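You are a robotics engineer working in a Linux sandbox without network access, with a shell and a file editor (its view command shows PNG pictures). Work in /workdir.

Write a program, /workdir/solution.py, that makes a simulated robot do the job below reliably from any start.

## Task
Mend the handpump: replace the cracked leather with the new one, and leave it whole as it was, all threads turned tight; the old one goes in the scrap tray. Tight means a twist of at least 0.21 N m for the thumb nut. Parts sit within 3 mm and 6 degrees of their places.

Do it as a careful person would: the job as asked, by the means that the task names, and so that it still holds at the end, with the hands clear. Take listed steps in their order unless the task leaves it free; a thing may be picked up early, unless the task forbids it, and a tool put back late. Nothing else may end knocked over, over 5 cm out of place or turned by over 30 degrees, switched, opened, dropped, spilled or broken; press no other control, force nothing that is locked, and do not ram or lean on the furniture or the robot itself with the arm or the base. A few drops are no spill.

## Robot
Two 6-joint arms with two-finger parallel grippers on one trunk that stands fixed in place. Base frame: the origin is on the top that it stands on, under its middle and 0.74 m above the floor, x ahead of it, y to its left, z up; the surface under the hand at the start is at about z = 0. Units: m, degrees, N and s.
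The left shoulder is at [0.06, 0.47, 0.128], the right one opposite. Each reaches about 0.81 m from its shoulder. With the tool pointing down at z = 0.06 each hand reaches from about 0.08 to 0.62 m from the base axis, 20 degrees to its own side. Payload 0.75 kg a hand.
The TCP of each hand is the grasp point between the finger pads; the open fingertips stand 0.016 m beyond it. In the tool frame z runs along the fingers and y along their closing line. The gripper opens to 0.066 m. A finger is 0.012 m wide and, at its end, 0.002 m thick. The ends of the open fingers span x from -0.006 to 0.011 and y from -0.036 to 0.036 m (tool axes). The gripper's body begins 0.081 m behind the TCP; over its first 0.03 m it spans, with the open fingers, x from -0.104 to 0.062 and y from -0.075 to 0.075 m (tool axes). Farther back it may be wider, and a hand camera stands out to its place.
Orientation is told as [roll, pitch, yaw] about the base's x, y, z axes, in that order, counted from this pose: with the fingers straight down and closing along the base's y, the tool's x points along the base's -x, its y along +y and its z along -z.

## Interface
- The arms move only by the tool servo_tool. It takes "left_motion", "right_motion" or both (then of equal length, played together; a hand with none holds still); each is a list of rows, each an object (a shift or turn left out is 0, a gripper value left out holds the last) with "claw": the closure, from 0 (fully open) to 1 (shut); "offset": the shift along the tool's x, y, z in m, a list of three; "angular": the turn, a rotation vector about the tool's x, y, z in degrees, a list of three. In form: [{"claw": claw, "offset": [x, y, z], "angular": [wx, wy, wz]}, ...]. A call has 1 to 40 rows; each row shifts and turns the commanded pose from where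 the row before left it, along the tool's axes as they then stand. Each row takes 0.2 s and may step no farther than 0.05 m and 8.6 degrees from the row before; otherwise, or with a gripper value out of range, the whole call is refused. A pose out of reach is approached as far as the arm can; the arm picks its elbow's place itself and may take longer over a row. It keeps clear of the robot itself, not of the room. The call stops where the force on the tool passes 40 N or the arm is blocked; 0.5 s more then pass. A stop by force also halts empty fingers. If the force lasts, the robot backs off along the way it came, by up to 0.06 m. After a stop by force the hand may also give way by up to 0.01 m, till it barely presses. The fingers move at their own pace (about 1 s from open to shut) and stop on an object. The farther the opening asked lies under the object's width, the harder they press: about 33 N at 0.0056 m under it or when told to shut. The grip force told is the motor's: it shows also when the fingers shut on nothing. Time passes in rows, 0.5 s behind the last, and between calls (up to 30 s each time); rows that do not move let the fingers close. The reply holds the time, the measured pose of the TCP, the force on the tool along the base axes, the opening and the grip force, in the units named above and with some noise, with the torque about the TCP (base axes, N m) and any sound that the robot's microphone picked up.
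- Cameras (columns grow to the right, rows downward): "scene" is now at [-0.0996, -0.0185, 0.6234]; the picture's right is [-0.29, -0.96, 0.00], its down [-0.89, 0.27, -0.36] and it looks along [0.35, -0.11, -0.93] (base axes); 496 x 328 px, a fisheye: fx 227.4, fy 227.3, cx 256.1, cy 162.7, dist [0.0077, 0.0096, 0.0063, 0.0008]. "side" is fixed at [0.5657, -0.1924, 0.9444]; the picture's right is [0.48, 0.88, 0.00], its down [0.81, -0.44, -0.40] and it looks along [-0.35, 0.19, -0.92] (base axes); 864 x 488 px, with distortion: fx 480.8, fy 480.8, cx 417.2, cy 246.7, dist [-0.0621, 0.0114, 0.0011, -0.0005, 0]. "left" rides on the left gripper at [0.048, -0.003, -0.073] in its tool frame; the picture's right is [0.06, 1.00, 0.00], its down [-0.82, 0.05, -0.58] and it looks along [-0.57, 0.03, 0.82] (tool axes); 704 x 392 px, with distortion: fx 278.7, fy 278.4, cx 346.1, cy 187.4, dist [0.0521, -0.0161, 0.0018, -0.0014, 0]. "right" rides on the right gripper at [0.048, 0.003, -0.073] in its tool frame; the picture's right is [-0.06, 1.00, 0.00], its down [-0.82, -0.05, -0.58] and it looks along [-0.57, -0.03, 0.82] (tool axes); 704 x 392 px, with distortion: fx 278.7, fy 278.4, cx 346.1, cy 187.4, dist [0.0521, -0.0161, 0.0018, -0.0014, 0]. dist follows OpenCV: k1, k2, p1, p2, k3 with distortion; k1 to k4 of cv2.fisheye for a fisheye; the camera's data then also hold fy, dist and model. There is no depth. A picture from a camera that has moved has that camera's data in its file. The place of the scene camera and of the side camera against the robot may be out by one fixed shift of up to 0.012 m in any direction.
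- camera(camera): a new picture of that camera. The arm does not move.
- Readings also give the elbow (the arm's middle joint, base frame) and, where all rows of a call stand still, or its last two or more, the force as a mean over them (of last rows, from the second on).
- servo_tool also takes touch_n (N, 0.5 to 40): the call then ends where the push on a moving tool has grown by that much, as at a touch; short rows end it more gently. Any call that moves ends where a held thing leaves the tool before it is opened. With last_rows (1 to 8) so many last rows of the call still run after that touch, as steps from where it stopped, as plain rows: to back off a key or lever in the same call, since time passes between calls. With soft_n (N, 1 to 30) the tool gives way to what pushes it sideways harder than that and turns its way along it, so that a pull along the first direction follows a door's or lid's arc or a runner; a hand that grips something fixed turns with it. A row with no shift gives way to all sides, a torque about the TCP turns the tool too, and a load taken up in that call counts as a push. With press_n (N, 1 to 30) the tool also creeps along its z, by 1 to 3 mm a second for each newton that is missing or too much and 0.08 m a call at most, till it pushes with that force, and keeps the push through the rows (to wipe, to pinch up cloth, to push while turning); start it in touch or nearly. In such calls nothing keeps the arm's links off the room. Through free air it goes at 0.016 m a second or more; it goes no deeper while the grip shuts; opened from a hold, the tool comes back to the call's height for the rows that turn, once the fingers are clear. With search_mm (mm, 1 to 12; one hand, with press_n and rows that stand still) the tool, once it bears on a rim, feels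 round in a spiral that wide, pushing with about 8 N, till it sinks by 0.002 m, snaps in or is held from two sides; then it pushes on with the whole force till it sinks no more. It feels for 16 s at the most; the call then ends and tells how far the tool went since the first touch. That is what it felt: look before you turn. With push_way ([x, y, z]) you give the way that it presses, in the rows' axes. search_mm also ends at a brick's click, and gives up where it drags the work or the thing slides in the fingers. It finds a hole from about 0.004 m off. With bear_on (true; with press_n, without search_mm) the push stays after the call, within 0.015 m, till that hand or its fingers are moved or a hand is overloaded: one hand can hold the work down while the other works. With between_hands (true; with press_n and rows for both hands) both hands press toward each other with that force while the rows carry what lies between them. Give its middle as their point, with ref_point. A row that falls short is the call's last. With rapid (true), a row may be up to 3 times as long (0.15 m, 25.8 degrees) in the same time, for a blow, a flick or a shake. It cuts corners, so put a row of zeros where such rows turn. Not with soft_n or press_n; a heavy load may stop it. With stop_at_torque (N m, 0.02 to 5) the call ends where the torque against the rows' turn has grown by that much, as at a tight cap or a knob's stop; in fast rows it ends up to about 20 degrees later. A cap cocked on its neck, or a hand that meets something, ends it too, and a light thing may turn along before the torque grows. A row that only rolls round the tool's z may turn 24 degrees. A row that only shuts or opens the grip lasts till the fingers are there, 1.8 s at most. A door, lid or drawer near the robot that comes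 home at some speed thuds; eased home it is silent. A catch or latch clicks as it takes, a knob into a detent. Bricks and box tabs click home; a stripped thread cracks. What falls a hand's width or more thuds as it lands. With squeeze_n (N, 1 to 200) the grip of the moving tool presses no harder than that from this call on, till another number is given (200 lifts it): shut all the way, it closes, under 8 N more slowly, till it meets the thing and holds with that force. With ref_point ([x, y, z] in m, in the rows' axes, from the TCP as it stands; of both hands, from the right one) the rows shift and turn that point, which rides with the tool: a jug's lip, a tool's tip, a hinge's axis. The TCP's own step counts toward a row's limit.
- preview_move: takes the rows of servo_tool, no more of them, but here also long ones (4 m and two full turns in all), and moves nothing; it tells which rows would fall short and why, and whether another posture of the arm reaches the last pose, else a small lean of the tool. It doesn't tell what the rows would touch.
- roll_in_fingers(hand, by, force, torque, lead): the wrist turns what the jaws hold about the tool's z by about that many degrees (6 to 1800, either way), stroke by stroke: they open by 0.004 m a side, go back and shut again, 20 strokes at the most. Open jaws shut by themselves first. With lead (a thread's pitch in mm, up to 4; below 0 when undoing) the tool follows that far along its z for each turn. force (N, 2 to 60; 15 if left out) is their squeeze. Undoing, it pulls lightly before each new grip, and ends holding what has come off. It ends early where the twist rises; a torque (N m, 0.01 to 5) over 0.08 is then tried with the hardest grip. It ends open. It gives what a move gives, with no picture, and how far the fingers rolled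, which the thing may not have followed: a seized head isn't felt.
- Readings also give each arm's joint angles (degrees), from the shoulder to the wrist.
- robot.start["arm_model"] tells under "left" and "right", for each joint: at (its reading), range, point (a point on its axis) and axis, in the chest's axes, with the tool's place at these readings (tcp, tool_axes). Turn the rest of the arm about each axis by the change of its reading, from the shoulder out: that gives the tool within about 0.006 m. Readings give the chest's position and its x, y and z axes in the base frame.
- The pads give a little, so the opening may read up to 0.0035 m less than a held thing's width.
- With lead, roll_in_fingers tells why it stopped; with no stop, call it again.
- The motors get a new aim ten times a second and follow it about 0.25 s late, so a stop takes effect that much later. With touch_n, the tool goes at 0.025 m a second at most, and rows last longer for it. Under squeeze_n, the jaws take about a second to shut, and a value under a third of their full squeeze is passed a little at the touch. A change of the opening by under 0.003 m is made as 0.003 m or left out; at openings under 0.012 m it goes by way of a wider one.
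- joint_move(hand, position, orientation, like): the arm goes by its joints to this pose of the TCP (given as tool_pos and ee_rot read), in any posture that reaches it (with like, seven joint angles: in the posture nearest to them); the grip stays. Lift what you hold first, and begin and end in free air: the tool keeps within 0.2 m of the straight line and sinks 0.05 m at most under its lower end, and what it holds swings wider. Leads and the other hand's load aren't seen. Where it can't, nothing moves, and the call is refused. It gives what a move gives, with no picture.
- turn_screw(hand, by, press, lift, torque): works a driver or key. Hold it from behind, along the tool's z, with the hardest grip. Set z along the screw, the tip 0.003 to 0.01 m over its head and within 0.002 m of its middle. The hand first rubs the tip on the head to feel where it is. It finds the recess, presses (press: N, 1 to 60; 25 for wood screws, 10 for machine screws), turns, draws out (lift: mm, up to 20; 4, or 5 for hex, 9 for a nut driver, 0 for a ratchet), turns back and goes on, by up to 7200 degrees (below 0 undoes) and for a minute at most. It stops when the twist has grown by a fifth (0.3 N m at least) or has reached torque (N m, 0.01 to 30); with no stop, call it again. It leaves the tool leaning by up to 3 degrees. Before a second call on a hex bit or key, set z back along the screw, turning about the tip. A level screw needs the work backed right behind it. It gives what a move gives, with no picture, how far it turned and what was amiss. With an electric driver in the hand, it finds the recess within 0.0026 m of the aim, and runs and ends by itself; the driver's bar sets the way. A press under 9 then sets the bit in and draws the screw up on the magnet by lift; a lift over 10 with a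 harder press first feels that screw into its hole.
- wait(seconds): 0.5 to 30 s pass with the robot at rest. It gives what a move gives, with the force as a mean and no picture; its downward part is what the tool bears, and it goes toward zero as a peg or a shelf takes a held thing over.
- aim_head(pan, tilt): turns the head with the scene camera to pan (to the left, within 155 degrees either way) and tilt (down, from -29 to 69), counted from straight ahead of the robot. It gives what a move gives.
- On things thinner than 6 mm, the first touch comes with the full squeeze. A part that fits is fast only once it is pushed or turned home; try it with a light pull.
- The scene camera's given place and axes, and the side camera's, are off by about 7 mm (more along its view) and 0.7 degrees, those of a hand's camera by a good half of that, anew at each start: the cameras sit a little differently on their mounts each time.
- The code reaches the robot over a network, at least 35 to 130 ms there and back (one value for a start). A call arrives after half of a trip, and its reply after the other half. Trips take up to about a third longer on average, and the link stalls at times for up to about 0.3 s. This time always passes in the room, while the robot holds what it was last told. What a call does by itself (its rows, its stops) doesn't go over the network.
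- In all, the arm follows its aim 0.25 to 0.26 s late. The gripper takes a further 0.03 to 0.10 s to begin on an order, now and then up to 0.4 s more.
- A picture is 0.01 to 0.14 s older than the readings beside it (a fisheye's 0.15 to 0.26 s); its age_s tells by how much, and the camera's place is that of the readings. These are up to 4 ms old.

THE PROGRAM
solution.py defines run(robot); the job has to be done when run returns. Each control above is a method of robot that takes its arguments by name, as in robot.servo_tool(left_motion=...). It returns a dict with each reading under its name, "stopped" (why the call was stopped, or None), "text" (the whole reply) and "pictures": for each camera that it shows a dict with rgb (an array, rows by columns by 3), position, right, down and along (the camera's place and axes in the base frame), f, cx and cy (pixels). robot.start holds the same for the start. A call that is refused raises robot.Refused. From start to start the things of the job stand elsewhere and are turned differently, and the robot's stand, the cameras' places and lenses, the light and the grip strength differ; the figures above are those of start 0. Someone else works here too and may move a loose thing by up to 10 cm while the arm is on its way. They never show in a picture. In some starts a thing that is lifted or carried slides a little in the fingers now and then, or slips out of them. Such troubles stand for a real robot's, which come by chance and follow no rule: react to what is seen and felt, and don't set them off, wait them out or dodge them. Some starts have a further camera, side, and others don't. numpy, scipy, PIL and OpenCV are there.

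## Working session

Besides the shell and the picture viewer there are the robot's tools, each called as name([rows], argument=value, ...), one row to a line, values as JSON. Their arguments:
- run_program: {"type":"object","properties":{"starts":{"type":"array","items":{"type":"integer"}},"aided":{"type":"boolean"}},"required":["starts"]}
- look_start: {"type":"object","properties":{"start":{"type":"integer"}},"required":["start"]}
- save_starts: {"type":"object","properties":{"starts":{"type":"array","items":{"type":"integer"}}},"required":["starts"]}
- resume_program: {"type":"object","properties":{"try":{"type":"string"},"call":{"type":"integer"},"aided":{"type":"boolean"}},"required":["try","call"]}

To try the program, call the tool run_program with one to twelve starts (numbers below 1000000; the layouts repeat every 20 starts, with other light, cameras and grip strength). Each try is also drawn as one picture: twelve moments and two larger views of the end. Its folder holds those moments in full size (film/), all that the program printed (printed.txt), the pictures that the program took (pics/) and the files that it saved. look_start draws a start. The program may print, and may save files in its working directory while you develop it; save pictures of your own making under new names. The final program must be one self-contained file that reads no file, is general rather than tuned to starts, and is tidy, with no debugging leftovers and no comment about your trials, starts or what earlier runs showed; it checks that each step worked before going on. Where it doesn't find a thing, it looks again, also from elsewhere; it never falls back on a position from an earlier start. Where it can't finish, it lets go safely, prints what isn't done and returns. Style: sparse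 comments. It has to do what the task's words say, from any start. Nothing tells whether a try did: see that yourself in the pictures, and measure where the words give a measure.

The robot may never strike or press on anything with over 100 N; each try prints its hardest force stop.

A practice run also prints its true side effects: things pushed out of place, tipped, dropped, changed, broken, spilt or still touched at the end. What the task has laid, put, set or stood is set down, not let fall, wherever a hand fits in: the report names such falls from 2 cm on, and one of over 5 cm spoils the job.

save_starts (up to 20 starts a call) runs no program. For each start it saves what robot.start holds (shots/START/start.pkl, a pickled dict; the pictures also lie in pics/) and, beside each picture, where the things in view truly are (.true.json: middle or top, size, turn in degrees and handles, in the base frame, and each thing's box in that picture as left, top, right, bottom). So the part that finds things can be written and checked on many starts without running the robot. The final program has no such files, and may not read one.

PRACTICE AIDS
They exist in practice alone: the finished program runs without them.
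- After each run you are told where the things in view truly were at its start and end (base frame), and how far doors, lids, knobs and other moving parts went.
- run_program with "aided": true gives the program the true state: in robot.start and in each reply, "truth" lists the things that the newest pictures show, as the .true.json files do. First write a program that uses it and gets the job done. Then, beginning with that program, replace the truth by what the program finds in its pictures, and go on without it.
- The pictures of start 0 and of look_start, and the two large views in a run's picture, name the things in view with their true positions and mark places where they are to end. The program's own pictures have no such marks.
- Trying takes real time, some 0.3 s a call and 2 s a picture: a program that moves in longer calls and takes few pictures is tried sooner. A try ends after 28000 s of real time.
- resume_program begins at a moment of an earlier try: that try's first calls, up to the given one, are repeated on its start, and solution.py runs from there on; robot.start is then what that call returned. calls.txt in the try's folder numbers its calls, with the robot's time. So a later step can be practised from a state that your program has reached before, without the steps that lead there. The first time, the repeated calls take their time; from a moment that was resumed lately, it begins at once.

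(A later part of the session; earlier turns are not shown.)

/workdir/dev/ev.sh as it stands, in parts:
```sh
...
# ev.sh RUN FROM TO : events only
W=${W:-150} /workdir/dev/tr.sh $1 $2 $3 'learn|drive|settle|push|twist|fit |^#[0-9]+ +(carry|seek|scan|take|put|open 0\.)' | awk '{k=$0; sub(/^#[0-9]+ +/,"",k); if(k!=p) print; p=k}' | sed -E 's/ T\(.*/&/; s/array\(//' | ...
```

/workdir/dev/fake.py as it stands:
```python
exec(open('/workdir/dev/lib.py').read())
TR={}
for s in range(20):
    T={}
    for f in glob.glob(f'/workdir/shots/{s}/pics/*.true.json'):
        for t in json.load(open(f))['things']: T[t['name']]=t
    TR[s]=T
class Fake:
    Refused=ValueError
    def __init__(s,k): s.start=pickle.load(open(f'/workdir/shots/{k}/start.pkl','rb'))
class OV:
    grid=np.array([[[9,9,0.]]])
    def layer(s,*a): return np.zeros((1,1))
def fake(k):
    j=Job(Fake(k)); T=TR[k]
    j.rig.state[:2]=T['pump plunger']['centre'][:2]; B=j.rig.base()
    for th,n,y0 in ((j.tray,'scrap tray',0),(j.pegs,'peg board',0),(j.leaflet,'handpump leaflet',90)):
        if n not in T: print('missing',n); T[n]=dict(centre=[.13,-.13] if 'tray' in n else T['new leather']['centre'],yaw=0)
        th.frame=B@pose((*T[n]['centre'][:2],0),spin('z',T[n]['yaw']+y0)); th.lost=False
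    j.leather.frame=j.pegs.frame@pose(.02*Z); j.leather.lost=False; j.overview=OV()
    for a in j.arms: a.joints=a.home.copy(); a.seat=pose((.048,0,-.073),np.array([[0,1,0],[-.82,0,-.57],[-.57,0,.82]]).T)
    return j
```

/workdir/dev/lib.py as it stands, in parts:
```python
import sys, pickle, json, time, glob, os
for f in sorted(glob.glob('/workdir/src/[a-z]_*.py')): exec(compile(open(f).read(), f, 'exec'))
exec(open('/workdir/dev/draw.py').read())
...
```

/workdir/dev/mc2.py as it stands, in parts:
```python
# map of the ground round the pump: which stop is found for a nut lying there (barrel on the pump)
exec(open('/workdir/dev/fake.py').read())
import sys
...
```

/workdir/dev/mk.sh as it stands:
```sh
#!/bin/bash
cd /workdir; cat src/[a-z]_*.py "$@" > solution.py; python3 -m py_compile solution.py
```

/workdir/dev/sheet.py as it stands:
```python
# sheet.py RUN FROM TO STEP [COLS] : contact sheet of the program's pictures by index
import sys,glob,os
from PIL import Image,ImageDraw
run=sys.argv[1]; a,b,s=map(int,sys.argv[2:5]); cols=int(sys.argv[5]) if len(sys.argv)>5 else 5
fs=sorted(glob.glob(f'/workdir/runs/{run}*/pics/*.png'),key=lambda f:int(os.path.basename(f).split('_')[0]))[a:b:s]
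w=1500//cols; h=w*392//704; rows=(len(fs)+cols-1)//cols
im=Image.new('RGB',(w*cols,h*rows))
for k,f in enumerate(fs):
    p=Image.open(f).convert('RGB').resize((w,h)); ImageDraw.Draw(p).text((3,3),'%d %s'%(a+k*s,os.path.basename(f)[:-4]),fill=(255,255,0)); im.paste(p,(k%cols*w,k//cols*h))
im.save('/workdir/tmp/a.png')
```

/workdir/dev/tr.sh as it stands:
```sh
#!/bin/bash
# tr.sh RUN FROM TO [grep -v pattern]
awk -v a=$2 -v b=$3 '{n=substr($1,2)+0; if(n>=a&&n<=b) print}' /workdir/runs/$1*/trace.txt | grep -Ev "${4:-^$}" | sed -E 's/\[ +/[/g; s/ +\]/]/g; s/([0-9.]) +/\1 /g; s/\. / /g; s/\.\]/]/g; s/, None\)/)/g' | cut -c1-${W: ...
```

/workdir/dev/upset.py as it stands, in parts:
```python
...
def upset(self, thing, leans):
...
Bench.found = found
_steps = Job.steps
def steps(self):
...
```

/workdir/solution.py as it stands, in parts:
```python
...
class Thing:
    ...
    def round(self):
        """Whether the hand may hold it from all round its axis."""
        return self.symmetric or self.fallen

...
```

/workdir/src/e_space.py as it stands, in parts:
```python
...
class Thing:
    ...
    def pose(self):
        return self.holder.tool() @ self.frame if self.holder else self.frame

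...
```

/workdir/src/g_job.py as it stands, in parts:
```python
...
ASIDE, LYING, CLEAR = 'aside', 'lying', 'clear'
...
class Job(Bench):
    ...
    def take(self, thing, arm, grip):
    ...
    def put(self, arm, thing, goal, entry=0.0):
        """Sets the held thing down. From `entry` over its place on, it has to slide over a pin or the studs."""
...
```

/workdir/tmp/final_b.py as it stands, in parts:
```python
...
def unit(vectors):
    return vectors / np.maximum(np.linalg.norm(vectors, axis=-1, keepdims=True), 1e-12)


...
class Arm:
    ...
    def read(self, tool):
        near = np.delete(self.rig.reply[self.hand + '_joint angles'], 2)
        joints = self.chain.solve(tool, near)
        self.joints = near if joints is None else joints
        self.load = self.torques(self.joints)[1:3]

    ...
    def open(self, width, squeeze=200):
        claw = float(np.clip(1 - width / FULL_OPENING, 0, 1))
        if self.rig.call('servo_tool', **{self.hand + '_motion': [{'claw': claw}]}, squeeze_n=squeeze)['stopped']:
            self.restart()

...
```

```bash
cd /workdir; W=170 dev/tr.sh 052 0 190 'learn|settle|drive| fit |!!' | head -50; python3 dev/sheet.py 052 9 34 1 5
```

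```text
#3 open 0.066 F[0.4, -0.8, 1.3] T[0.03, 0.16, 0.01] w65.8 g0
#6 open 0.066 F[0.0, -0.4, -2.0] T[0.04, -0.06, -0.04] w66.1 g0
#25 carry weight [0 0 47] 0.016999999999999998 t=1415
#25 seek weight t=1415
#25 scan weight  1 t=1415
#28 open 0.066 F[3.7, -6.5, 2.4] T[0.14, 0.06, 0.04] w65.8 g0
#34 scan weight  2 0.07206105914726442 t=1433
#37 open 0.066 F[-1.5, 1.5, -0.3] T[0.13, 0.08, -0.01] w65.8 g0
#38 plan lying None
#38 plan clear ('left', 'lean 108', array([70.6, 177.3,  17.4]))
#38 take weight left [-10.8 3.2 5.9] t=1440
#39 open 0.048 F[-0.1, 0.7, 0.5] T[0.14, 0.09, 0.0] w47.8 g0
#50 open 0 F[0.5, -0.9, 0.0] T[-0.01, 0.06, -0.01] w23.8 g34
#58 push h/lag/side/F -33.0/-3.0/1.8/-5 -28.1/-3.1/2.2/-5 -22.5/-2.5/2.1/-4 -18.5/-3.5/2.7/-6 -13.0/-3.0/2.0/-6 -7.9/-2.9/2.1/-5 -2.6/-2.6/2.2/-5 2.0/-3.0/2.2/-5
#59 put left weight clear 0.0 t=1488
#73 push h/lag/side/F 17.7/-0.3/1.0/3 16.0/0.3/0.4/3 13.0/-0.7/0.1/3 11.8/0.7/1.6/2 9.5/0.4/0.3/15
#75 open 0.048 F[-0.3, -2.2, -1.1] T[0.14, 0.12, -0.02] w47.8 g0
#78 plan lying ('left', 'lean 80', array([59.2, 182 ,  10.3]))
#78 take weight left [-10.6 -4.4 1.8] t=1521
#79 open 0.048 F[-0.5, 0.2, -3.9] T[-0.15, -0.12, 0.07] w47.8 g0
#91 open 0 F[0.7, -0.8, -0.5] T[0.07, -0.07, 0.01] w31.0 g33
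#98 push h/lag/side/F -29.8/0.2/1.2/-6 -24.7/0.2/1.3/-6 -19.7/-0.1/0.8/-6 -14.5/0.2/1.6/-5 -9.5/-0.1/1.7/-6 -4.3/0.2/2.0/-6 1.7/0.9/1.2/-5
#99 put left weight lying 0.0 t=1556
#116 push h/lag/side/F 19.2/0.3/0.8/1 16.8/-0.1/0.5/3 15.0/0.2/0.9/3 12.3/-0.5/0.2/3 10.5/0.2/0.3/2 8.9/0.6/0.2/3 8.4/2.1/1.7/8 7.5/3.1/2.2/10 6.9/4.5/2.8/18
#118 open 0.048 F[3.7, -2.1, -1.4] T[-0.07, 0.06, -0.04] w47.8 g0
#121 plan [0 0 47] ('left', 'lean 0', array([0.,  0., 47]))
#121 take weight left [0.8 2.9 27.5] t=1599
#122 open 0.036 F[2.6, 0.5, -4.0] T[0.06, -0.05, 0.04] w36.0 g0
#133 open 0 F[-0.7, 0.6, 0.8] T[0.08, 0.06, -0.04] w16.5 g34
#140 push h/lag/side/F -30.8/-0.8/0.7/-6 -25.9/-0.9/0.1/-6 -20.4/-0.4/0.7/-7 -15.6/-0.6/0.8/-6 -10.5/-0.5/0.6/-7 -5.9/-0.9/0.7/-6 0.2/0.2/1.1/-5
#141 put left weight [0 0 47] 0.016999999999999998 t=1640
#168 dip 6 at [-0.8 0 59.6] F[-1.3, 4.5, -0.5] T[-0.18, -0.03, 0.01] w15.9 g33
#175 push h/lag/side/F 13.7/-0.9/0.8/2 11.1/-0.6/0.3/1 8.8/-0.3/0.7/2 6.4/-0.4/0.1/1 5.1/0.7/0.8/3 3.9/1.5/0.8/14
#177 open 0.036 F[0.3, -2.1, -0.4] T[0.17, 0.01, 0.01] w36.0 g0
#180 carry barrel [0 0 30] 0.0262 t=1704
#180 plan [0 0 30] ('left', 'lean 0', array([0.,  0., 30]))
#180 take barrel left [2 0 147] t=1704
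#181 open 0.04 F[-0.5, 0.2, -0.5] T[-0.01, 0.03, 0.04] w40.0 g0
```

View /workdir/tmp/a.png

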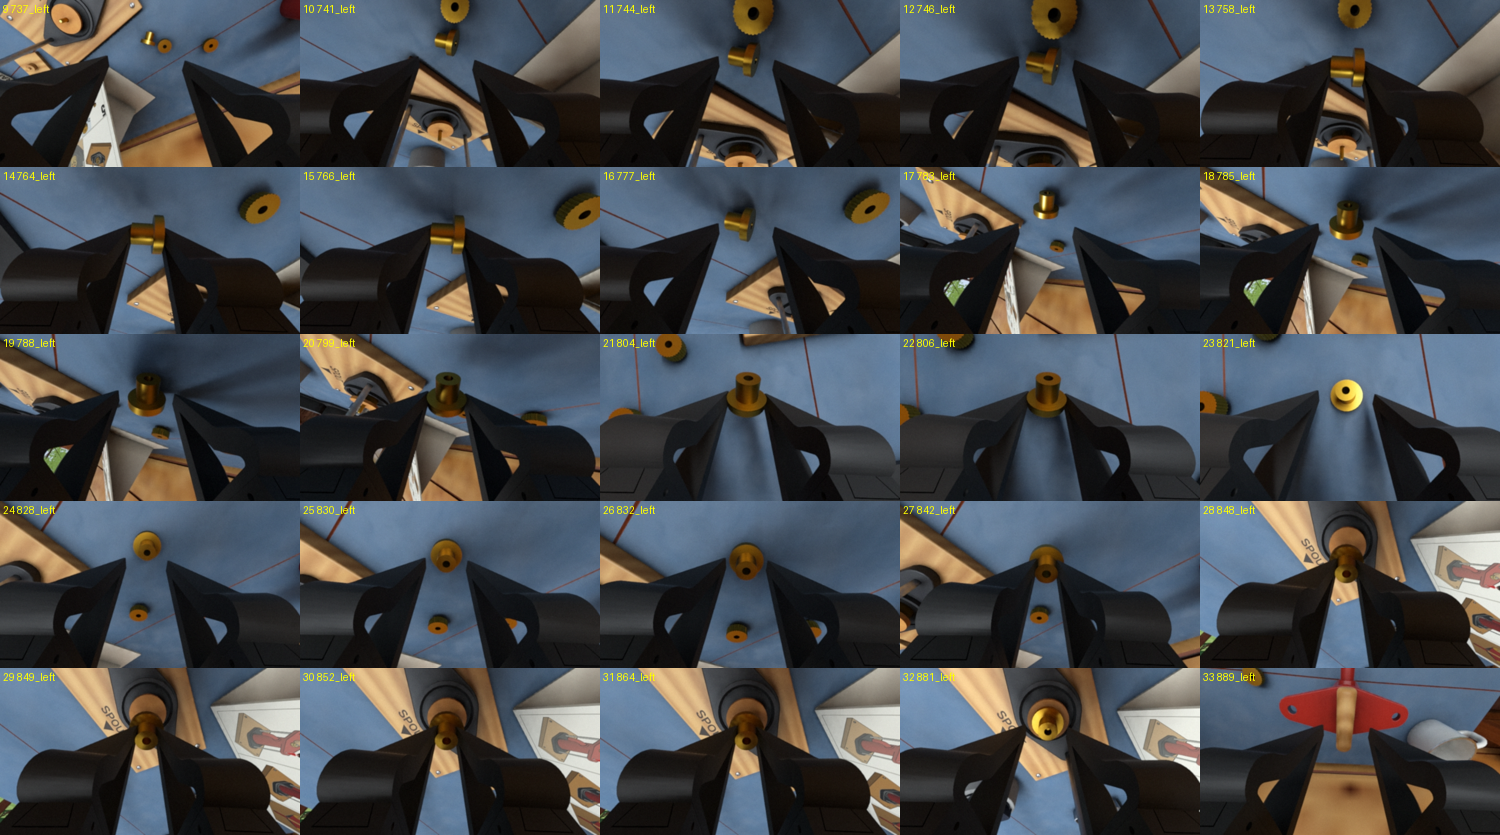

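```bash
cd /workdir; python3 - <<'E'
s=open('dev/upset.py').read()
s=s[:s.index('_steps = Job.steps')]+'''
FORCE = {}
_plan2, _pinches = Job.plan, Job.pinches
def plan2(self, thing, goal):
    if thing in FORCE and goal is not CLEAR and thing.frame[2, 2] < 0.99: return None
    r = _plan2(self, thing, goal); FORCE.pop(thing, None); return r
def pinches(self, thing):
    for cost, tools in _pinches(self, thing):
        theta = np.degrees(np.arccos(min(1, abs(tools[0][1][:2, 1] @ unit(thing.frame[:2, 2])))))
        if thing not in FORCE or abs(theta - FORCE[thing]) < 3: yield cost, tools
Job.plan, Job.pinches = plan2, pinches
def force(thing, theta): FORCE[thing] = theta; print('pinch', thing.name, theta)
def beside_barrel(self):
    w = self.weight; spot = pose(self.barrel.frame[:3, 3] * [1, 1, 0] + 0.095 * unit(np.array([-0.5, -1, 0])))
    found = self.plan(w, spot)
    if not found: print('no plan to put it beside the barrel'); return
    w.bound_for = spot; self.take(w, *found[:2]); self.put(w.holder, w, spot); w.crowded = True; print('weight beside the barrel')
_steps = Job.steps
def steps(self):
    s = _steps(self); odd = int(abs(self.rig.reply['right_tool_pos'][0]) * 1e4) % 3
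    plan = [(((95,), 45), ((95, 155), 30), ((100,), 45)), (((95,), 60), ((95,), 0), ((100,), 30)), (((95,), 30), ((60,), 45), ((100,), 60))][odd]
    extra = [x for t, (p, th) in zip((*self.nuts, self.weight), plan) for x in (('upset', upset, self, t, p), ('force', force, t, th), ('right it', self.carry, t, ASIDE))]
    return s[:6] + extra + [('beside', beside_barrel, self)] + s[8:9]
Job.steps = steps
'''
open('dev/pinch.py','w').write(s)
E
dev/mk.sh dev/dbg.py dev/pinch.py; python3 - <<'E'
import pickle
for k in range(20):
    S=pickle.load(open(f'/workdir/shots/{k}/start.pkl','rb')); print(k,int(abs(S['right_tool_pos'][0])*1e4)%3,end='; ')
E
```

```text
0 0; 1 0; 2 2; 3 0; 4 0; 5 1; 6 0; 7 0; 8 2; 9 2; 10 2; 11 0; 12 1; 13 1; 14 0; 15 1; 16 0; 17 1; 18 1; 19 1; 
```

run_program(starts=[15,3,8,12,17,6], aided=true)

```text
start 15: the program ran to its end; ended at 1653 s after 907 calls; force stops 0; side effects: none; picture: runs/053_start15/film.png
truly, at the start (base frame, m): new leather middle [0.18, -0.075, 0.023], turned -110.0 degrees; pump barrel middle [0.154, 0.1, 0.09], turned -90.0 degrees; thumb nut middle [0.175, 0.164, 0.15], turned -90.0 degrees; thumb nut middle [0.175, 0.036, 0.15], turned -90.0 degrees; lift pump scrap top [0.172, -0.205, 0.004], turned -172.0 degrees; pump plunger middle [0.175, 0.1, 0.117], slid to -0.0 (shut 0.0, open 0.04); handpump leaflet middle [0.398, -0.128, 0.133], turned -77.0 degrees; scrap tray middle [0.172, -0.205, 0.013], turned -172.0 degrees
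truly, at the end (base frame, m): new leather middle [0.18, -0.075, 0.023], turned -110.0 degrees; valve weight middle [0.175, 0.099, 0.059], turned 59.0 degrees; pump barrel middle [0.352, 0.526, 0.06], turned -90.0 degrees; thumb nut middle [0.303, 0.205, 0.008], turned 30.0 degrees; thumb nut middle [0.436, 0.241, 0.008], turned 4.0 degrees; cracked leather middle [0.176, 0.1, 0.045], turned -90.0 degrees; lift pump scrap top [0.172, -0.205, 0.004], turned -172.0 degrees; pump plunger middle [0.374, 0.526, 0.088], slid to 0.0009 (shut 0.0, open 0.04); scrap tray middle [0.172, -0.205, 0.013], turned -172.0 degrees; handpump leaflet middle [0.398, -0.128, 0.133], turned -77.0 degrees; enamel mug middle [0.469, 0.657, 0.043], turned 110.0 degrees
truly, parts that move: pump plunger slides from 0 (shut) to 40 (open) mm: -0 at the start, -0 to 1.1 on the way, 0.9 at the end
pinch left thumb nut 60
pinch right thumb nut 0
pinch weight 30
weight beside the barrel
The pump is mended.
calls 907 pictures 149 cpu 265

start 3: the program ran to its end; ended at 1993 s after 1053 calls; force stops 0; side effects: none; picture: runs/053_start3/film.png
truly, at the start (base frame, m): new leather middle [0.253, -0.145, 0.023], turned -70.0 degrees; pump barrel middle [0.254, 0.1, 0.09], turned -90.0 degrees; thumb nut middle [0.275, 0.164, 0.15], turned -90.0 degrees; thumb nut middle [0.275, 0.036, 0.15], turned -90.0 degrees; lift pump scrap top [0.128, -0.118, 0.004], turned -74.0 degrees; pump plunger middle [0.275, 0.1, 0.117], slid to -0.0 (shut 0.0, open 0.04); handpump leaflet middle [0.513, -0.139, 0.133], turned -102.0 degrees; peg board middle [0.253, -0.145, 0.012], turned -70.0 degrees
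truly, at the end (base frame, m): new leather middle [0.253, -0.145, 0.023], turned -70.0 degrees; valve weight middle [0.275, 0.099, 0.059], turned -116.0 degrees; pump barrel middle [0.428, 0.493, 0.06], turned -90.0 degrees; thumb nut middle [0.295, 0.292, 0.008], turned 38.0 degrees; thumb nut middle [0.423, 0.162, 0.008], turned -146.0 degrees; cracked leather middle [0.274, 0.1, 0.045], turned -90.0 degrees; lift pump scrap top [0.128, -0.118, 0.004], turned -74.0 degrees; pump plunger middle [0.449, 0.493, 0.088], slid to 0.001 (shut 0.0, open 0.04); peg board middle [0.253, -0.145, 0.012], turned -70.0 degrees
truly, parts that move: pump plunger slides from 0 (shut) to 40 (open) mm: -0 at the start, -0 to 1.1 on the way, 1 at the end
pinch left thumb nut 45
Trying again: the left thumb nut is not seen where it should be
pinch right thumb nut 30
pinch weight 45
weight beside the barrel
The pump is mended.
calls 1053 pictures 170 cpu 368

start 8: the program ran to its end; ended at 1580 s after 826 calls; force stops 0; side effects: none; picture: runs/053_start8/film.png
truly, at the start (base frame, m): new leather middle [0.285, -0.072, 0.023], turned -115.0 degrees; pump barrel middle [0.254, 0.1, 0.09], turned -90.0 degrees; thumb nut middle [0.275, 0.164, 0.15], turned -90.0 degrees; thumb nut middle [0.275, 0.036, 0.15], turned -90.0 degrees; lift pump scrap top [0.302, -0.259, 0.004], turned -87.0 degrees; pump plunger middle [0.275, 0.1, 0.117], slid to -0.0 (shut 0.0, open 0.04); peg board middle [0.285, -0.072, 0.012], turned -115.0 degrees; scrap tray middle [0.302, -0.259, 0.013], turned -87.0 degrees; handpump leaflet middle [0.501, -0.259, 0.133], turned -86.0 degrees
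truly, at the end (base frame, m): new leather middle [0.285, -0.072, 0.023], turned -115.0 degrees; valve weight middle [0.275, 0.099, 0.059], turned -130.0 degrees; pump barrel middle [0.492, 0.121, 0.06], turned -15.0 degrees; thumb nut middle [0.162, -0.1, 0.008], turned 136.0 degrees; thumb nut middle [0.105, 0.233, 0.008], turned -28.0 degrees; cracked leather middle [0.275, 0.1, 0.045], turned -90.0 degrees; lift pump scrap top [0.302, -0.259, 0.004], turned -87.0 degrees; scrap tray middle [0.302, -0.259, 0.013], turned -87.0 degrees; handpump leaflet middle [0.501, -0.259, 0.133], turned -86.0 degrees; pump plunger middle [0.498, 0.141, 0.087], slid to -0.0 (shut 0.0, open 0.04)
truly, parts that move: pump plunger slides from 0 (shut) to 40 (open) mm: -0 at the start, -0 to 0.6 on the way, -0 at the end
upset failed left thumb nut the left thumb nut slipped out of the fingers
pinch left thumb nut 30
pinch right thumb nut 45
upset failed weight the weight is not seen where it should be
pinch weight 60
weight beside the barrel
Trying again: the barrel slipped out of the fingers
The pump is mended.
calls 826 pictures 131 cpu 308

start 12: the program ran to its end; ended at 2064 s after 1046 calls; force stops 0; side effects: none; picture: runs/053_start12/film.png
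truly, at the start (base frame, m): new leather middle [0.303, -0.173, 0.023], turned -83.0 degrees; pump barrel middle [0.254, 0.0, 0.09], turned -90.0 degrees; thumb nut middle [0.275, 0.064, 0.15], turned -90.0 degrees; thumb nut middle [0.275, -0.064, 0.15], turned -90.0 degrees; lift pump scrap top [0.261, -0.32, 0.004], turned -113.0 degrees; pump plunger middle [0.275, 0.0, 0.117], slid to -0.0 (shut 0.0, open 0.04); handpump leaflet middle [0.507, -0.144, 0.133], turned -98.0 degrees; peg board middle [0.303, -0.173, 0.012], turned -83.0 degrees; scrap tray middle [0.261, -0.32, 0.013], turned -113.0 degrees
truly, at the end (base frame, m): new leather middle [0.303, -0.173, 0.023], turned -83.0 degrees; valve weight middle [0.275, 0.0, 0.059], turned 52.0 degrees; pump barrel middle [0.271, 0.3, 0.046], turned -118.0 degrees; thumb nut middle [0.113, 0.124, 0.008], turned 143.0 degrees; thumb nut middle [0.124, -0.104, 0.008], turned 102.0 degrees; cracked leather middle [0.275, 0.0, 0.045], turned -90.0 degrees; lift pump scrap top [0.261, -0.32, 0.004], turned -113.0 degrees; pump plunger middle [0.242, 0.318, 0.053], slid to 0.0001 (shut 0.0, open 0.04); scrap tray middle [0.261, -0.32, 0.013], turned -113.0 degrees; peg board middle [0.303, -0.173, 0.012], turned -83.0 degrees
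truly, parts that move: pump plunger slides from 0 (shut) to 40 (open) mm: -0 at the start, -0 to 0.7 on the way, 0.1 at the end
pinch left thumb nut 60
Trying again: the left thumb nut slipped out of the fingers
pinch right thumb nut 0
pinch weight 30
weight beside the barrel
Trying again: the barrel slipped out of the fingers
The pump is mended.
calls 1046 pictures 157 cpu 372

start 17: the program ran to its end; ended at 1722 s after 955 calls; force stops 0; side effects: none; picture: runs/053_start17/film.png
truly, at the start (base frame, m): new leather middle [0.21, -0.092, 0.023], turned -67.0 degrees; pump barrel middle [0.254, 0.1, 0.09], turned -90.0 degrees; thumb nut middle [0.275, 0.164, 0.15], turned -90.0 degrees; thumb nut middle [0.275, 0.036, 0.15], turned -90.0 degrees; lift pump scrap top [0.27, -0.22, 0.004], turned -103.0 degrees; pump plunger middle [0.275, 0.1, 0.117], slid to -0.0 (shut 0.0, open 0.04); peg board middle [0.21, -0.092, 0.012], turned -67.0 degrees; scrap tray middle [0.27, -0.22, 0.013], turned -103.0 degrees; handpump leaflet middle [0.458, -0.272, 0.133], turned -85.0 degrees
truly, at the end (base frame, m): new leather middle [0.21, -0.092, 0.023], turned -67.0 degrees; valve weight middle [0.275, 0.099, 0.059], turned -157.0 degrees; pump barrel middle [0.414, 0.482, 0.06], turned -90.0 degrees; thumb nut middle [0.084, 0.202, 0.008], turned -64.0 degrees; thumb nut middle [0.417, 0.109, 0.008], turned -65.0 degrees; cracked leather middle [0.275, 0.1, 0.045], turned -90.0 degrees; lift pump scrap top [0.27, -0.22, 0.004], turned -103.0 degrees; pump plunger middle [0.436, 0.482, 0.088], slid to 0.0005 (shut 0.0, open 0.04); handpump leaflet middle [0.458, -0.272, 0.133], turned -85.0 degrees; scrap tray middle [0.27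, -0.22, 0.013], turned -103.0 degrees
truly, parts that move: pump plunger slides from 0 (shut) to 40 (open) mm: -0 at the start, -0 to 0.6 on the way, 0.5 at the end
pinch left thumb nut 60
pinch right thumb nut 0
pinch weight 30
weight beside the barrel
The pump is mended.
calls 955 pictures 152 cpu 323

start 6: the program ran to its end; ended at 2022 s after 1124 calls; force stops 0; side effects: none; picture: runs/053_start6/film.png
truly, at the start (base frame, m): new leather middle [0.419, -0.126, 0.023], turned -76.0 degrees; pump barrel middle [0.354, 0.05, 0.09], turned -90.0 degrees; thumb nut middle [0.375, 0.114, 0.15], turned -90.0 degrees; thumb nut middle [0.375, -0.014, 0.15], turned -90.0 degrees; lift pump scrap top [0.317, -0.278, 0.004], turned -102.0 degrees; pump plunger middle [0.375, 0.05, 0.117], slid to -0.0 (shut 0.0, open 0.04); scrap tray middle [0.317, -0.278, 0.013], turned -102.0 degrees; peg board middle [0.419, -0.126, 0.012], turned -76.0 degrees; handpump leaflet middle [0.637, -0.142, 0.133], turned -82.0 degrees
truly, at the end (base frame, m): new leather middle [0.419, -0.126, 0.023], turned -76.0 degrees; valve weight middle [0.375, 0.049, 0.059], turned 176.0 degrees; pump barrel middle [0.409, 0.377, 0.06], turned -90.0 degrees; thumb nut middle [0.206, 0.138, 0.008], turned -171.0 degrees; thumb nut middle [0.259, -0.14, 0.008], turned -28.0 degrees; cracked leather middle [0.375, 0.05, 0.045], turned -90.0 degrees; lift pump scrap top [0.317, -0.278, 0.004], turned -102.0 degrees; pump plunger middle [0.43, 0.377, 0.088], slid to 0.0007 (shut 0.0, open 0.04); scrap tray middle [0.317, -0.278, 0.013], turned -102.0 degrees
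truly, parts that move: pump plunger slides from 0 (shut) to 40 (open) mm: -0 at the start, -0 to 0.8 on the way, 0.7 at the end
pinch left thumb nut 45
Trying again: the left thumb nut is not seen where it should be
upset failed right thumb nut the right thumb nut has moved
pinch right thumb nut 30
Trying again: the right thumb nut is not seen where it should be
pinch weight 45
weight beside the barrel
The pump is mended.
calls 1124 pictures 169 cpu 389
```

```bash
cd /workdir; dev/mk.sh; md5sum solution.py; for s in 15 3 8 12 17 6; do echo "== $s"; awk '/plan clear \(/{f=1; print "  " $1, "PINCH"; next} f&&/take /{print "   ",$3,$4,$5} f&&/open 0 /{print "    closed",$(NF-1)} f&&/TROUBLE/{print "   ",$0; f=0} f&&/found/{print "   ",$0; f=0}' runs/053_start$s/trace.txt | sed -E 's/ +/ /g' | tr '\n' ' ' | sed 's/#[0-9]* PINCH/\n PINCH/g' | cut -c1-190; echo; done
```

```text
e6d65e991b4c2546bffdde406d77bfcd  solution.py
== 15
 
 PINCH  left thumb nut  closed w29.6  #467 found left thumb nut [117.6 104.3 15.9] tilt 90 T(125, 107, -1)90 T(204, 187, 0)  
 PINCH  right thumb nut  closed w15.7  #595 found right thumb nut [198.1 146.4 15.8] tilt 89 T(128, 105, 0) T(205, 145, -4)89  
 PINCH  weight left [-11.3  closed w32.2  #721 found weight [ 57.3 182.5 16.6] tilt 111 T(68, 184, -10)112 

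== 3
 
 PINCH  left thumb nut  #469 TROUBLE the left thumb nut is not seen where it should be  
 PINCH  right thumb nut  closed w28.9  #643 found right thumb nut [148.5 111.7 15.8] tilt 180 T(20, 192, 0) T(149, 112, 0)179  
 PINCH  weight left [-11.4  closed w33.1  #807 found weight [-148.2 20.1 16.5] tilt 112 T(-157, 13, -10)112 

== 8
 
 PINCH  left thumb nut  closed w28.3  #468 found left thumb nut [-116.2 -199.7 16.6] tilt 180 T(-116, -201, 0)180 T(144, 78, 0) 

== 12
 
 PINCH  left thumb nut  closed w29.6  #510 TROUBLE the left thumb nut slipped out of the fingers  
 PINCH  right thumb nut  closed w15.7  #715 found right thumb nut [-152.5 -71.1 14.2] tilt 92 T(-162, 124, 0) T(-157, -78, -4)91  
 PINCH  weight left [-9.5  closed w32.5  #862 found weight [-73. 186.7 14.1] tilt 110 T(-80, 178, -11)114 

== 17
 
 PINCH  left thumb nut  closed w29.1  #493 found left thumb nut [-173.1 107. 13.6] tilt 89 T(-179, 102, -7)90 T(143, 80, 0)  
 PINCH  right thumb nut  closed w15.7  #624 found right thumb nut [133.6 59.2 16. ] tilt 89 T(-191, 102, 0) T(141, 59, -6)90  
 PINCH  weight left [-11.2  closed w32.3  #767 found weight [-166.6 18.6 23.9] tilt 112 T(-154, 17, -5)92 

== 6
 
 PINCH  left thumb nut  closed w26.5  #570 TROUBLE the left thumb nut is not seen where it should be  
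 PINCH  right thumb nut  closed w15.9  #717 TROUBLE the right thumb nut is not seen where it should be  
 PINCH  weight left [-11.5  closed w33.3  #921 found weight [-159.6 -27.4 16.4] tilt 112 T(-168, -34, -10)112 
```

```bash
cd /workdir; for s in 8 12; do echo "== $s"; n=$(grep -n "barrel slipped" runs/053_start$s/trace.txt | head -1 | cut -d: -f1); sed -n "$((n-22)),$((n+30))p" runs/053_start$s/trace.txt | grep -vE 'learn|settle' | sed -E 's/\[ +/[/g; s/ +/ /g' | cut -c1-230 | head -24; done
```

```text
== 8
#679 open 0.036 F[-0.2, 0.0, -0.7] T[0.06, 0.08, 0.04] w35.7 g0
#681 fit weight s0.76 n80 u0.2 d [-0.3 -0. 0. -0.1 -0. 0. ] at [120.7 215.4 0.4] tilt 0.1 T(119, 214, 0)
#682 carry weight [0. 0. 47.] 0.016999999999999998 t=1284
#682 carry barrel aside t=1284
#682 plan aside ('left', 'lean 0', array([202.9, 81.9, 0. ]))
#682 take barrel left [2. 0. 147.] t=1284
#683 open 0.04 F[-0.7, -0.3, -0.5] T[-0.05, -0.04, -0.03] w39.8 g0
#688 drive left 5 [164.1 301. 184. ] miss [-0.1 1.2 -1.6] q [10. 6. 92. 0. 83. 9.] bias [0.08 0.06 0.04 0.02] drag [0.82 0.37]
#689 fit barrel s0.83 n227 u0.6 d [-0.3 0.5 0.4 -0.4 0. 0. ] at [161.9 301.4 1.1] tilt 0.4 T(141, 302, 0)
#691 fit barrel s0.82 n241 u0.6 d [-0.2 0. 0.1 -0.4 0.1 -0.1] at [161.7 301.5 1.2] tilt 0.4 T(141, 302, 0)
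#693 fit barrel s0.78 n238 u0.8 d [-0.3 0.1 0.1 -0.4 0.3 0. ] at [161.4 301.6 1.3] tilt 0.5 T(141, 302, 0)
#695 open 0 F[-0.6, 0.1, 3.5] T[-0.08, -0.07, -0.01] w16.6 g33
#703 !! servo_tool stopped in row 6 (left hand): the held thing left the tool; the commanded pose is now the measured one
#703 push h/lag/side/F -32.1/-2.1/1.1/-6 -27.1/-2.1/0.4/-5 -21.8/-1.8/0.5/-6 -19.3/-4.3/0.6/-6 -14.1/-4.1/0.6/-5 -8.7/-3.7/0.6/-6 -4.3/-4.3/0.8/-6
#703 TROUBLE the barrel slipped out of the fingers
#703 TROUBLE the barrel slipped out of the fingers
#703 TROUBLE the barrel slipped out of the fingers
#703 carry weight [0. 0. 47.] 0.016999999999999998 t=1319
#703 carry barrel aside t=1319
#703 seek barrel t=1319
#703 scan barrel 1 t=1319
#705 drive left 2 [114.3 295.8 282. ] miss [-0.4 1.1 0.3] q [13. -2. 83. 0. 101. 11.] bias [-0.04 0.19 -0.1 -0.03] drag [0.94 0.25]
#706 open 0.066 F[-0.4, 0.2, -0.7] T[-0.06, -0.04, -0.04] w66.0 g0
#707 fit barrel s0.02 n9 u1.2 d [0.7 -0.3 0.7 0.9 1.7 -8.1] at [162.1 300.9 44.7] tilt 1.9 T(18, 284, -55)113
== 12
#954 fit weight s0.75 n78 u0.1 d [-0.1 -0.1 0.1 -0.1 0. -0.1] at [64.6 152.7 -0.4] tilt 0.1 T(64, 153, 0)
#955 carry weight [0. 0. 47.] 0.016999999999999998 t=1885
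#955 carry barrel aside t=1885
#955 plan aside ('left', 'lean 0', array([122.5, 300.4, 0. ]))
#955 take barrel left [2. 0. 157.3] t=1885
#956 open 0.04 F[2.3, -2.5, 1.1] T[0.2, 0.08, 0.02] w40.0 g0
#961 drive left 5 [110.6 240.4 191.9] miss [-0.4 -0.2 0.2] q [35. 8. 87. -1. 86. 33.] bias [-0.07 0.14 0.18 0.1 ] drag [0.95 0.33]
#962 fit barrel s0.76 n201 u0.7 d [1. 0.2 0.4 -0.4 0.1 0. ] at [108.2 239.5 0.3] tilt 0.4 T(87, 240, 0)
#964 fit barrel s0.70 n205 u0.5 d [-0. 0.1 -0.1 -0.3 0.1 -0. ] at [108.2 239.6 0.3] tilt 0.4 T(87, 240, 0)
#966 fit barrel s0.64 n198 u0.6 d [-0.1 0. -0. -0.3 0.3 -0.1] at [108.1 239.6 0.3] tilt 0.4 T(87, 240, 0)
#966 fit barrel s0.63 n201 u0.5 d [-0.4 -0. 0. -0.4 0.4 -0.1] at [107.9 239.6 0.3] tilt 0.5 T(87, 240, 0)
#968 open 0 F[3.1, -3.4, 4.7] T[0.21, 0.2, 0.0] w16.5 g33
#973 !! servo_tool stopped in row 7 (left hand): the held thing left the tool; the commanded pose is now the measured one
#973 push h/lag/side/F -32.0/-2.0/1.4/-3 -28.3/-3.3/0.5/-6 -23.0/-3.0/0.1/-5 -20.3/-5.3/0.6/-6
#973 TROUBLE the barrel slipped out of the fingers
#973 TROUBLE the barrel slipped out of the fingers
#973 TROUBLE the barrel slipped out of the fingers
#973 carry weight [0. 0. 47.] 0.016999999999999998 t=1915
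#973 carry barrel aside t=1915
#973 seek barrel t=1915
#973 scan barrel 1 t=1915
#975 drive left 2 [52.4 237. 261.9] miss [0.2 -0.8 1.1] q [41. 0. 84. -1. 97. 40.] bias [-0.02 0.21 0.1 -0.11] drag [0.94 0.52]
#976 open 0.066 F[0.9, 0.5, 0.6] T[0.01, 0.08, 0.02] w65.8 g0
#977 fit barrel s0.02 n5 u0.6 d [-0.8 -0.1 -1.3 -0. -1.5 1.3] at [107.7 238.2 25.1] tilt 1.5 T(-4, 300, -55)113
```

```bash
cd /workdir; cat > tmp/cmp.py <<'E'
import sys
src=open('/workdir/dev/lib.py').read().replace('/workdir/src/','/workdir/%s/'%sys.argv[1])
exec(open('/workdir/dev/fake.py').read().replace("open('/workdir/dev/lib.py').read()","src"))
for k in (0,3,6,12,15):
    j=fake(k)
    for t,g in [(n,ASIDE) for n in j.nuts]+[(j.barrel,ASIDE),(j.weight,ASIDE),(j.cracked,j.tray),(j.leather,j.seats[j.leather])]:
        r=j.plan(t,g); print(k,t.name,r and (r[0].hand,r[1].round(4).tolist(),r[2].round(4).tolist()))
        if r: t.frame,t.seated=r[2],False
E
OMP_NUM_THREADS=1 python3 tmp/cmp.py src > tmp/m1.txt & OMP_NUM_THREADS=1 python3 tmp/cmp.py src_bak9 > tmp/m2.txt; wait; wc -l tmp/m1.txt; cmp tmp/m1.txt tmp/m2.txt && echo same; awk 'length>130' solution.py; diff src_bak9/g_job.py src/g_job.py | grep '^>' ; dev/mk.sh dev/dbg.py
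```

```text
32 tmp/m1.txt
same
> ASIDE, LYING, CLEAR = 'aside', 'lying', 'clear'
>         if isinstance(goal, np.ndarray):
>         elif goal is CLEAR:
>             poses = [(0, turn @ thing.laid(thing.pose)) for turn in headings(0, 360, 90)]
>         for k in np.flatnonzero(free)[::1 if goal is ASIDE else 3]:
>     def holds(self, thing):
>         """For each grip on a thing as it lies, its cost and the tool's poses that make it, each with a cost of its own."""
>         start = thing.frame
>         if thing.round and tilt(start) > 8:
>             level_line = unit(np.cross(Z, start[:3, 2]))
>             start = start @ pose(turn=spin('z', heading(start[:3, :3].T @ level_line) - 90))
>         for cost, grip in self.grips(thing):
>             tools = []
>             for tool in (tool for tool in (start @ turn @ grip for turn in thing.spins()) if tool[2, 2] < -0.61):
>                 askew = abs(tool[2, 1]) * thing.round
>                 if askew < 0.1 or (thing.symmetric and self.grasp(thing, inv(thing.frame) @ tool)[2, 3] - tool[2, 3] < 0.003):
>                     tools.append((15 * askew, tool))
>             yield cost, tools
> 
>     def pinches(self, thing):
>         """Like holds, but from any side across the thing's middle. That only serves to get it clear of what it lies against."""
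>         middle, axis = apply(thing.frame, thing.points.mean(0)), thing.frame[:3, 2]
>         for yaw, lean in itertools.product(range(0, 360, 15), range(-40, 41, 10)):
>             turn = spin('z', heading(axis) + yaw) @ spin('y', lean) @ DOWN
>             oblique = abs(np.sin(np.radians(2 * yaw))) * norm(axis[:2])
>             yield 0.2 * abs(lean), [(6 * oblique, pose(middle, turn) @ pose(-np.array(thing.grip.pad)))]
> 
>         rise = self.hover(thing, thing.frame, points)
>             for cost, tools in self.pinches(thing) if goal is CLEAR else self.holds(thing):
>                 rated = [(space.rate(self.grasp(thing, inv(thing.frame) @ tool), *self.way_in(thing, tool, rise)) - more, tool)
>                          for more, tool in tools]
>         A fallen thing is first stood up or turned round. What no grip brings all the way is first set down within reach,
>         and what has tipped over too close to something else is first got clear of it.
>         stops = [goal, ASIDE] if not thing.fallen else [LYING] if thing.symmetric else [ASIDE, LYING]
>         if thing.frame[2, 2] < 0.99 and thing.grip.opening > 2 * thing.radius + 0.008:
>             stops.append(CLEAR)
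>         for stop in stops:
>                 thing.bound_for, thing.crowded = stop, False
>         thing.lost, thing.crowded, thing.mistakes = not thing.seated, thing is not self.barrel, thing.mistakes + 1
>         under, over = (0.58 * thing.grip.width, 0.006) if thing.bound_for is CLEAR else (0.005, 0.003)
>         if not -under < arm.opening - thing.grip.width < over:
>         if thing.round and place[2, 2] > 0.996:
>             crowded = [other for other in self.standing() if other.crowded and thing is self.barrel]
>             return thing.foot < 0.008 and all(norm(other.frame[:2, 3] - thing.frame[:2, 3]) > 0.11 for other in crowded)
>         """Brings a thing to its goal from wherever it is. After two misses it is set down and taken anew.
> 
>         If no hand could get at it, the barrel is first moved from beside it.
>         """
>             if thing.crowded and not self.barrel.seated:
>                 self.carry(self.barrel, ASIDE)
```

run_program(starts=[672])

```text
start 672: the program ran to its end; ended at 1930 s after 1131 calls; force stops 0; side effects: none; picture: runs/054_start672/film.png
truly, at the start (base frame, m): new leather middle [0.303, -0.173, 0.023], turned -83.0 degrees; pump barrel middle [0.254, 0.0, 0.09], turned -90.0 degrees; thumb nut middle [0.275, 0.064, 0.15], turned -90.0 degrees; thumb nut middle [0.275, -0.064, 0.15], turned -90.0 degrees; lift pump scrap top [0.261, -0.32, 0.004], turned -113.0 degrees; pump plunger middle [0.275, 0.0, 0.117], slid to -0.0 (shut 0.0, open 0.04); peg board middle [0.303, -0.173, 0.012], turned -83.0 degrees; scrap tray middle [0.261, -0.32, 0.013], turned -113.0 degrees; handpump leaflet middle [0.507, -0.144, 0.133], turned -98.0 degrees; enamel mug middle [0.569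, 0.557, 0.043], turned 110.0 degrees
truly, at the end (base frame, m): new leather middle [0.276, 0.0, 0.045], turned 15.0 degrees; pump barrel middle [0.254, -0.001, 0.09], turned -90.0 degrees; thumb nut middle [0.275, 0.064, 0.15], turned 8.0 degrees; thumb nut middle [0.275, -0.064, 0.15], turned 33.0 degrees; cracked leather middle [0.257, -0.323, 0.007], turned -1.0 degrees; lift pump scrap top [0.258, -0.324, 0.004], turned -113.0 degrees; scrap tray middle [0.258, -0.324, 0.013], turned -113.0 degrees; peg board middle [0.303, -0.174, 0.012], turned -83.0 degrees; handpump leaflet middle [0.507, -0.144, 0.133], turned -98.0 degrees
truly, parts that move: pump plunger slides from 0 (shut) to 40 (open) mm: -0 at the start, -0 to 1.4 on the way, -0 at the end
The thumb nuts are tight at 0.35 and 0.31 N m.
The pump is mended.
calls 1131 pictures 143 cpu 197
```

```bash
cd /workdir; dev/mk.sh; md5sum solution.py; python3 dev/sheet.py 051_start672 52 100 1 8; grep -E '!!' runs/054_start672/trace.txt | cut -c1-140 | sed -E 's/^#[0-9]+ +//' | sed -E 's/[0-9.]+/N/g' | sort | uniq -c | sort -rn | head -6
```

```text
e6d65e991b4c2546bffdde406d77bfcd  solution.py
```

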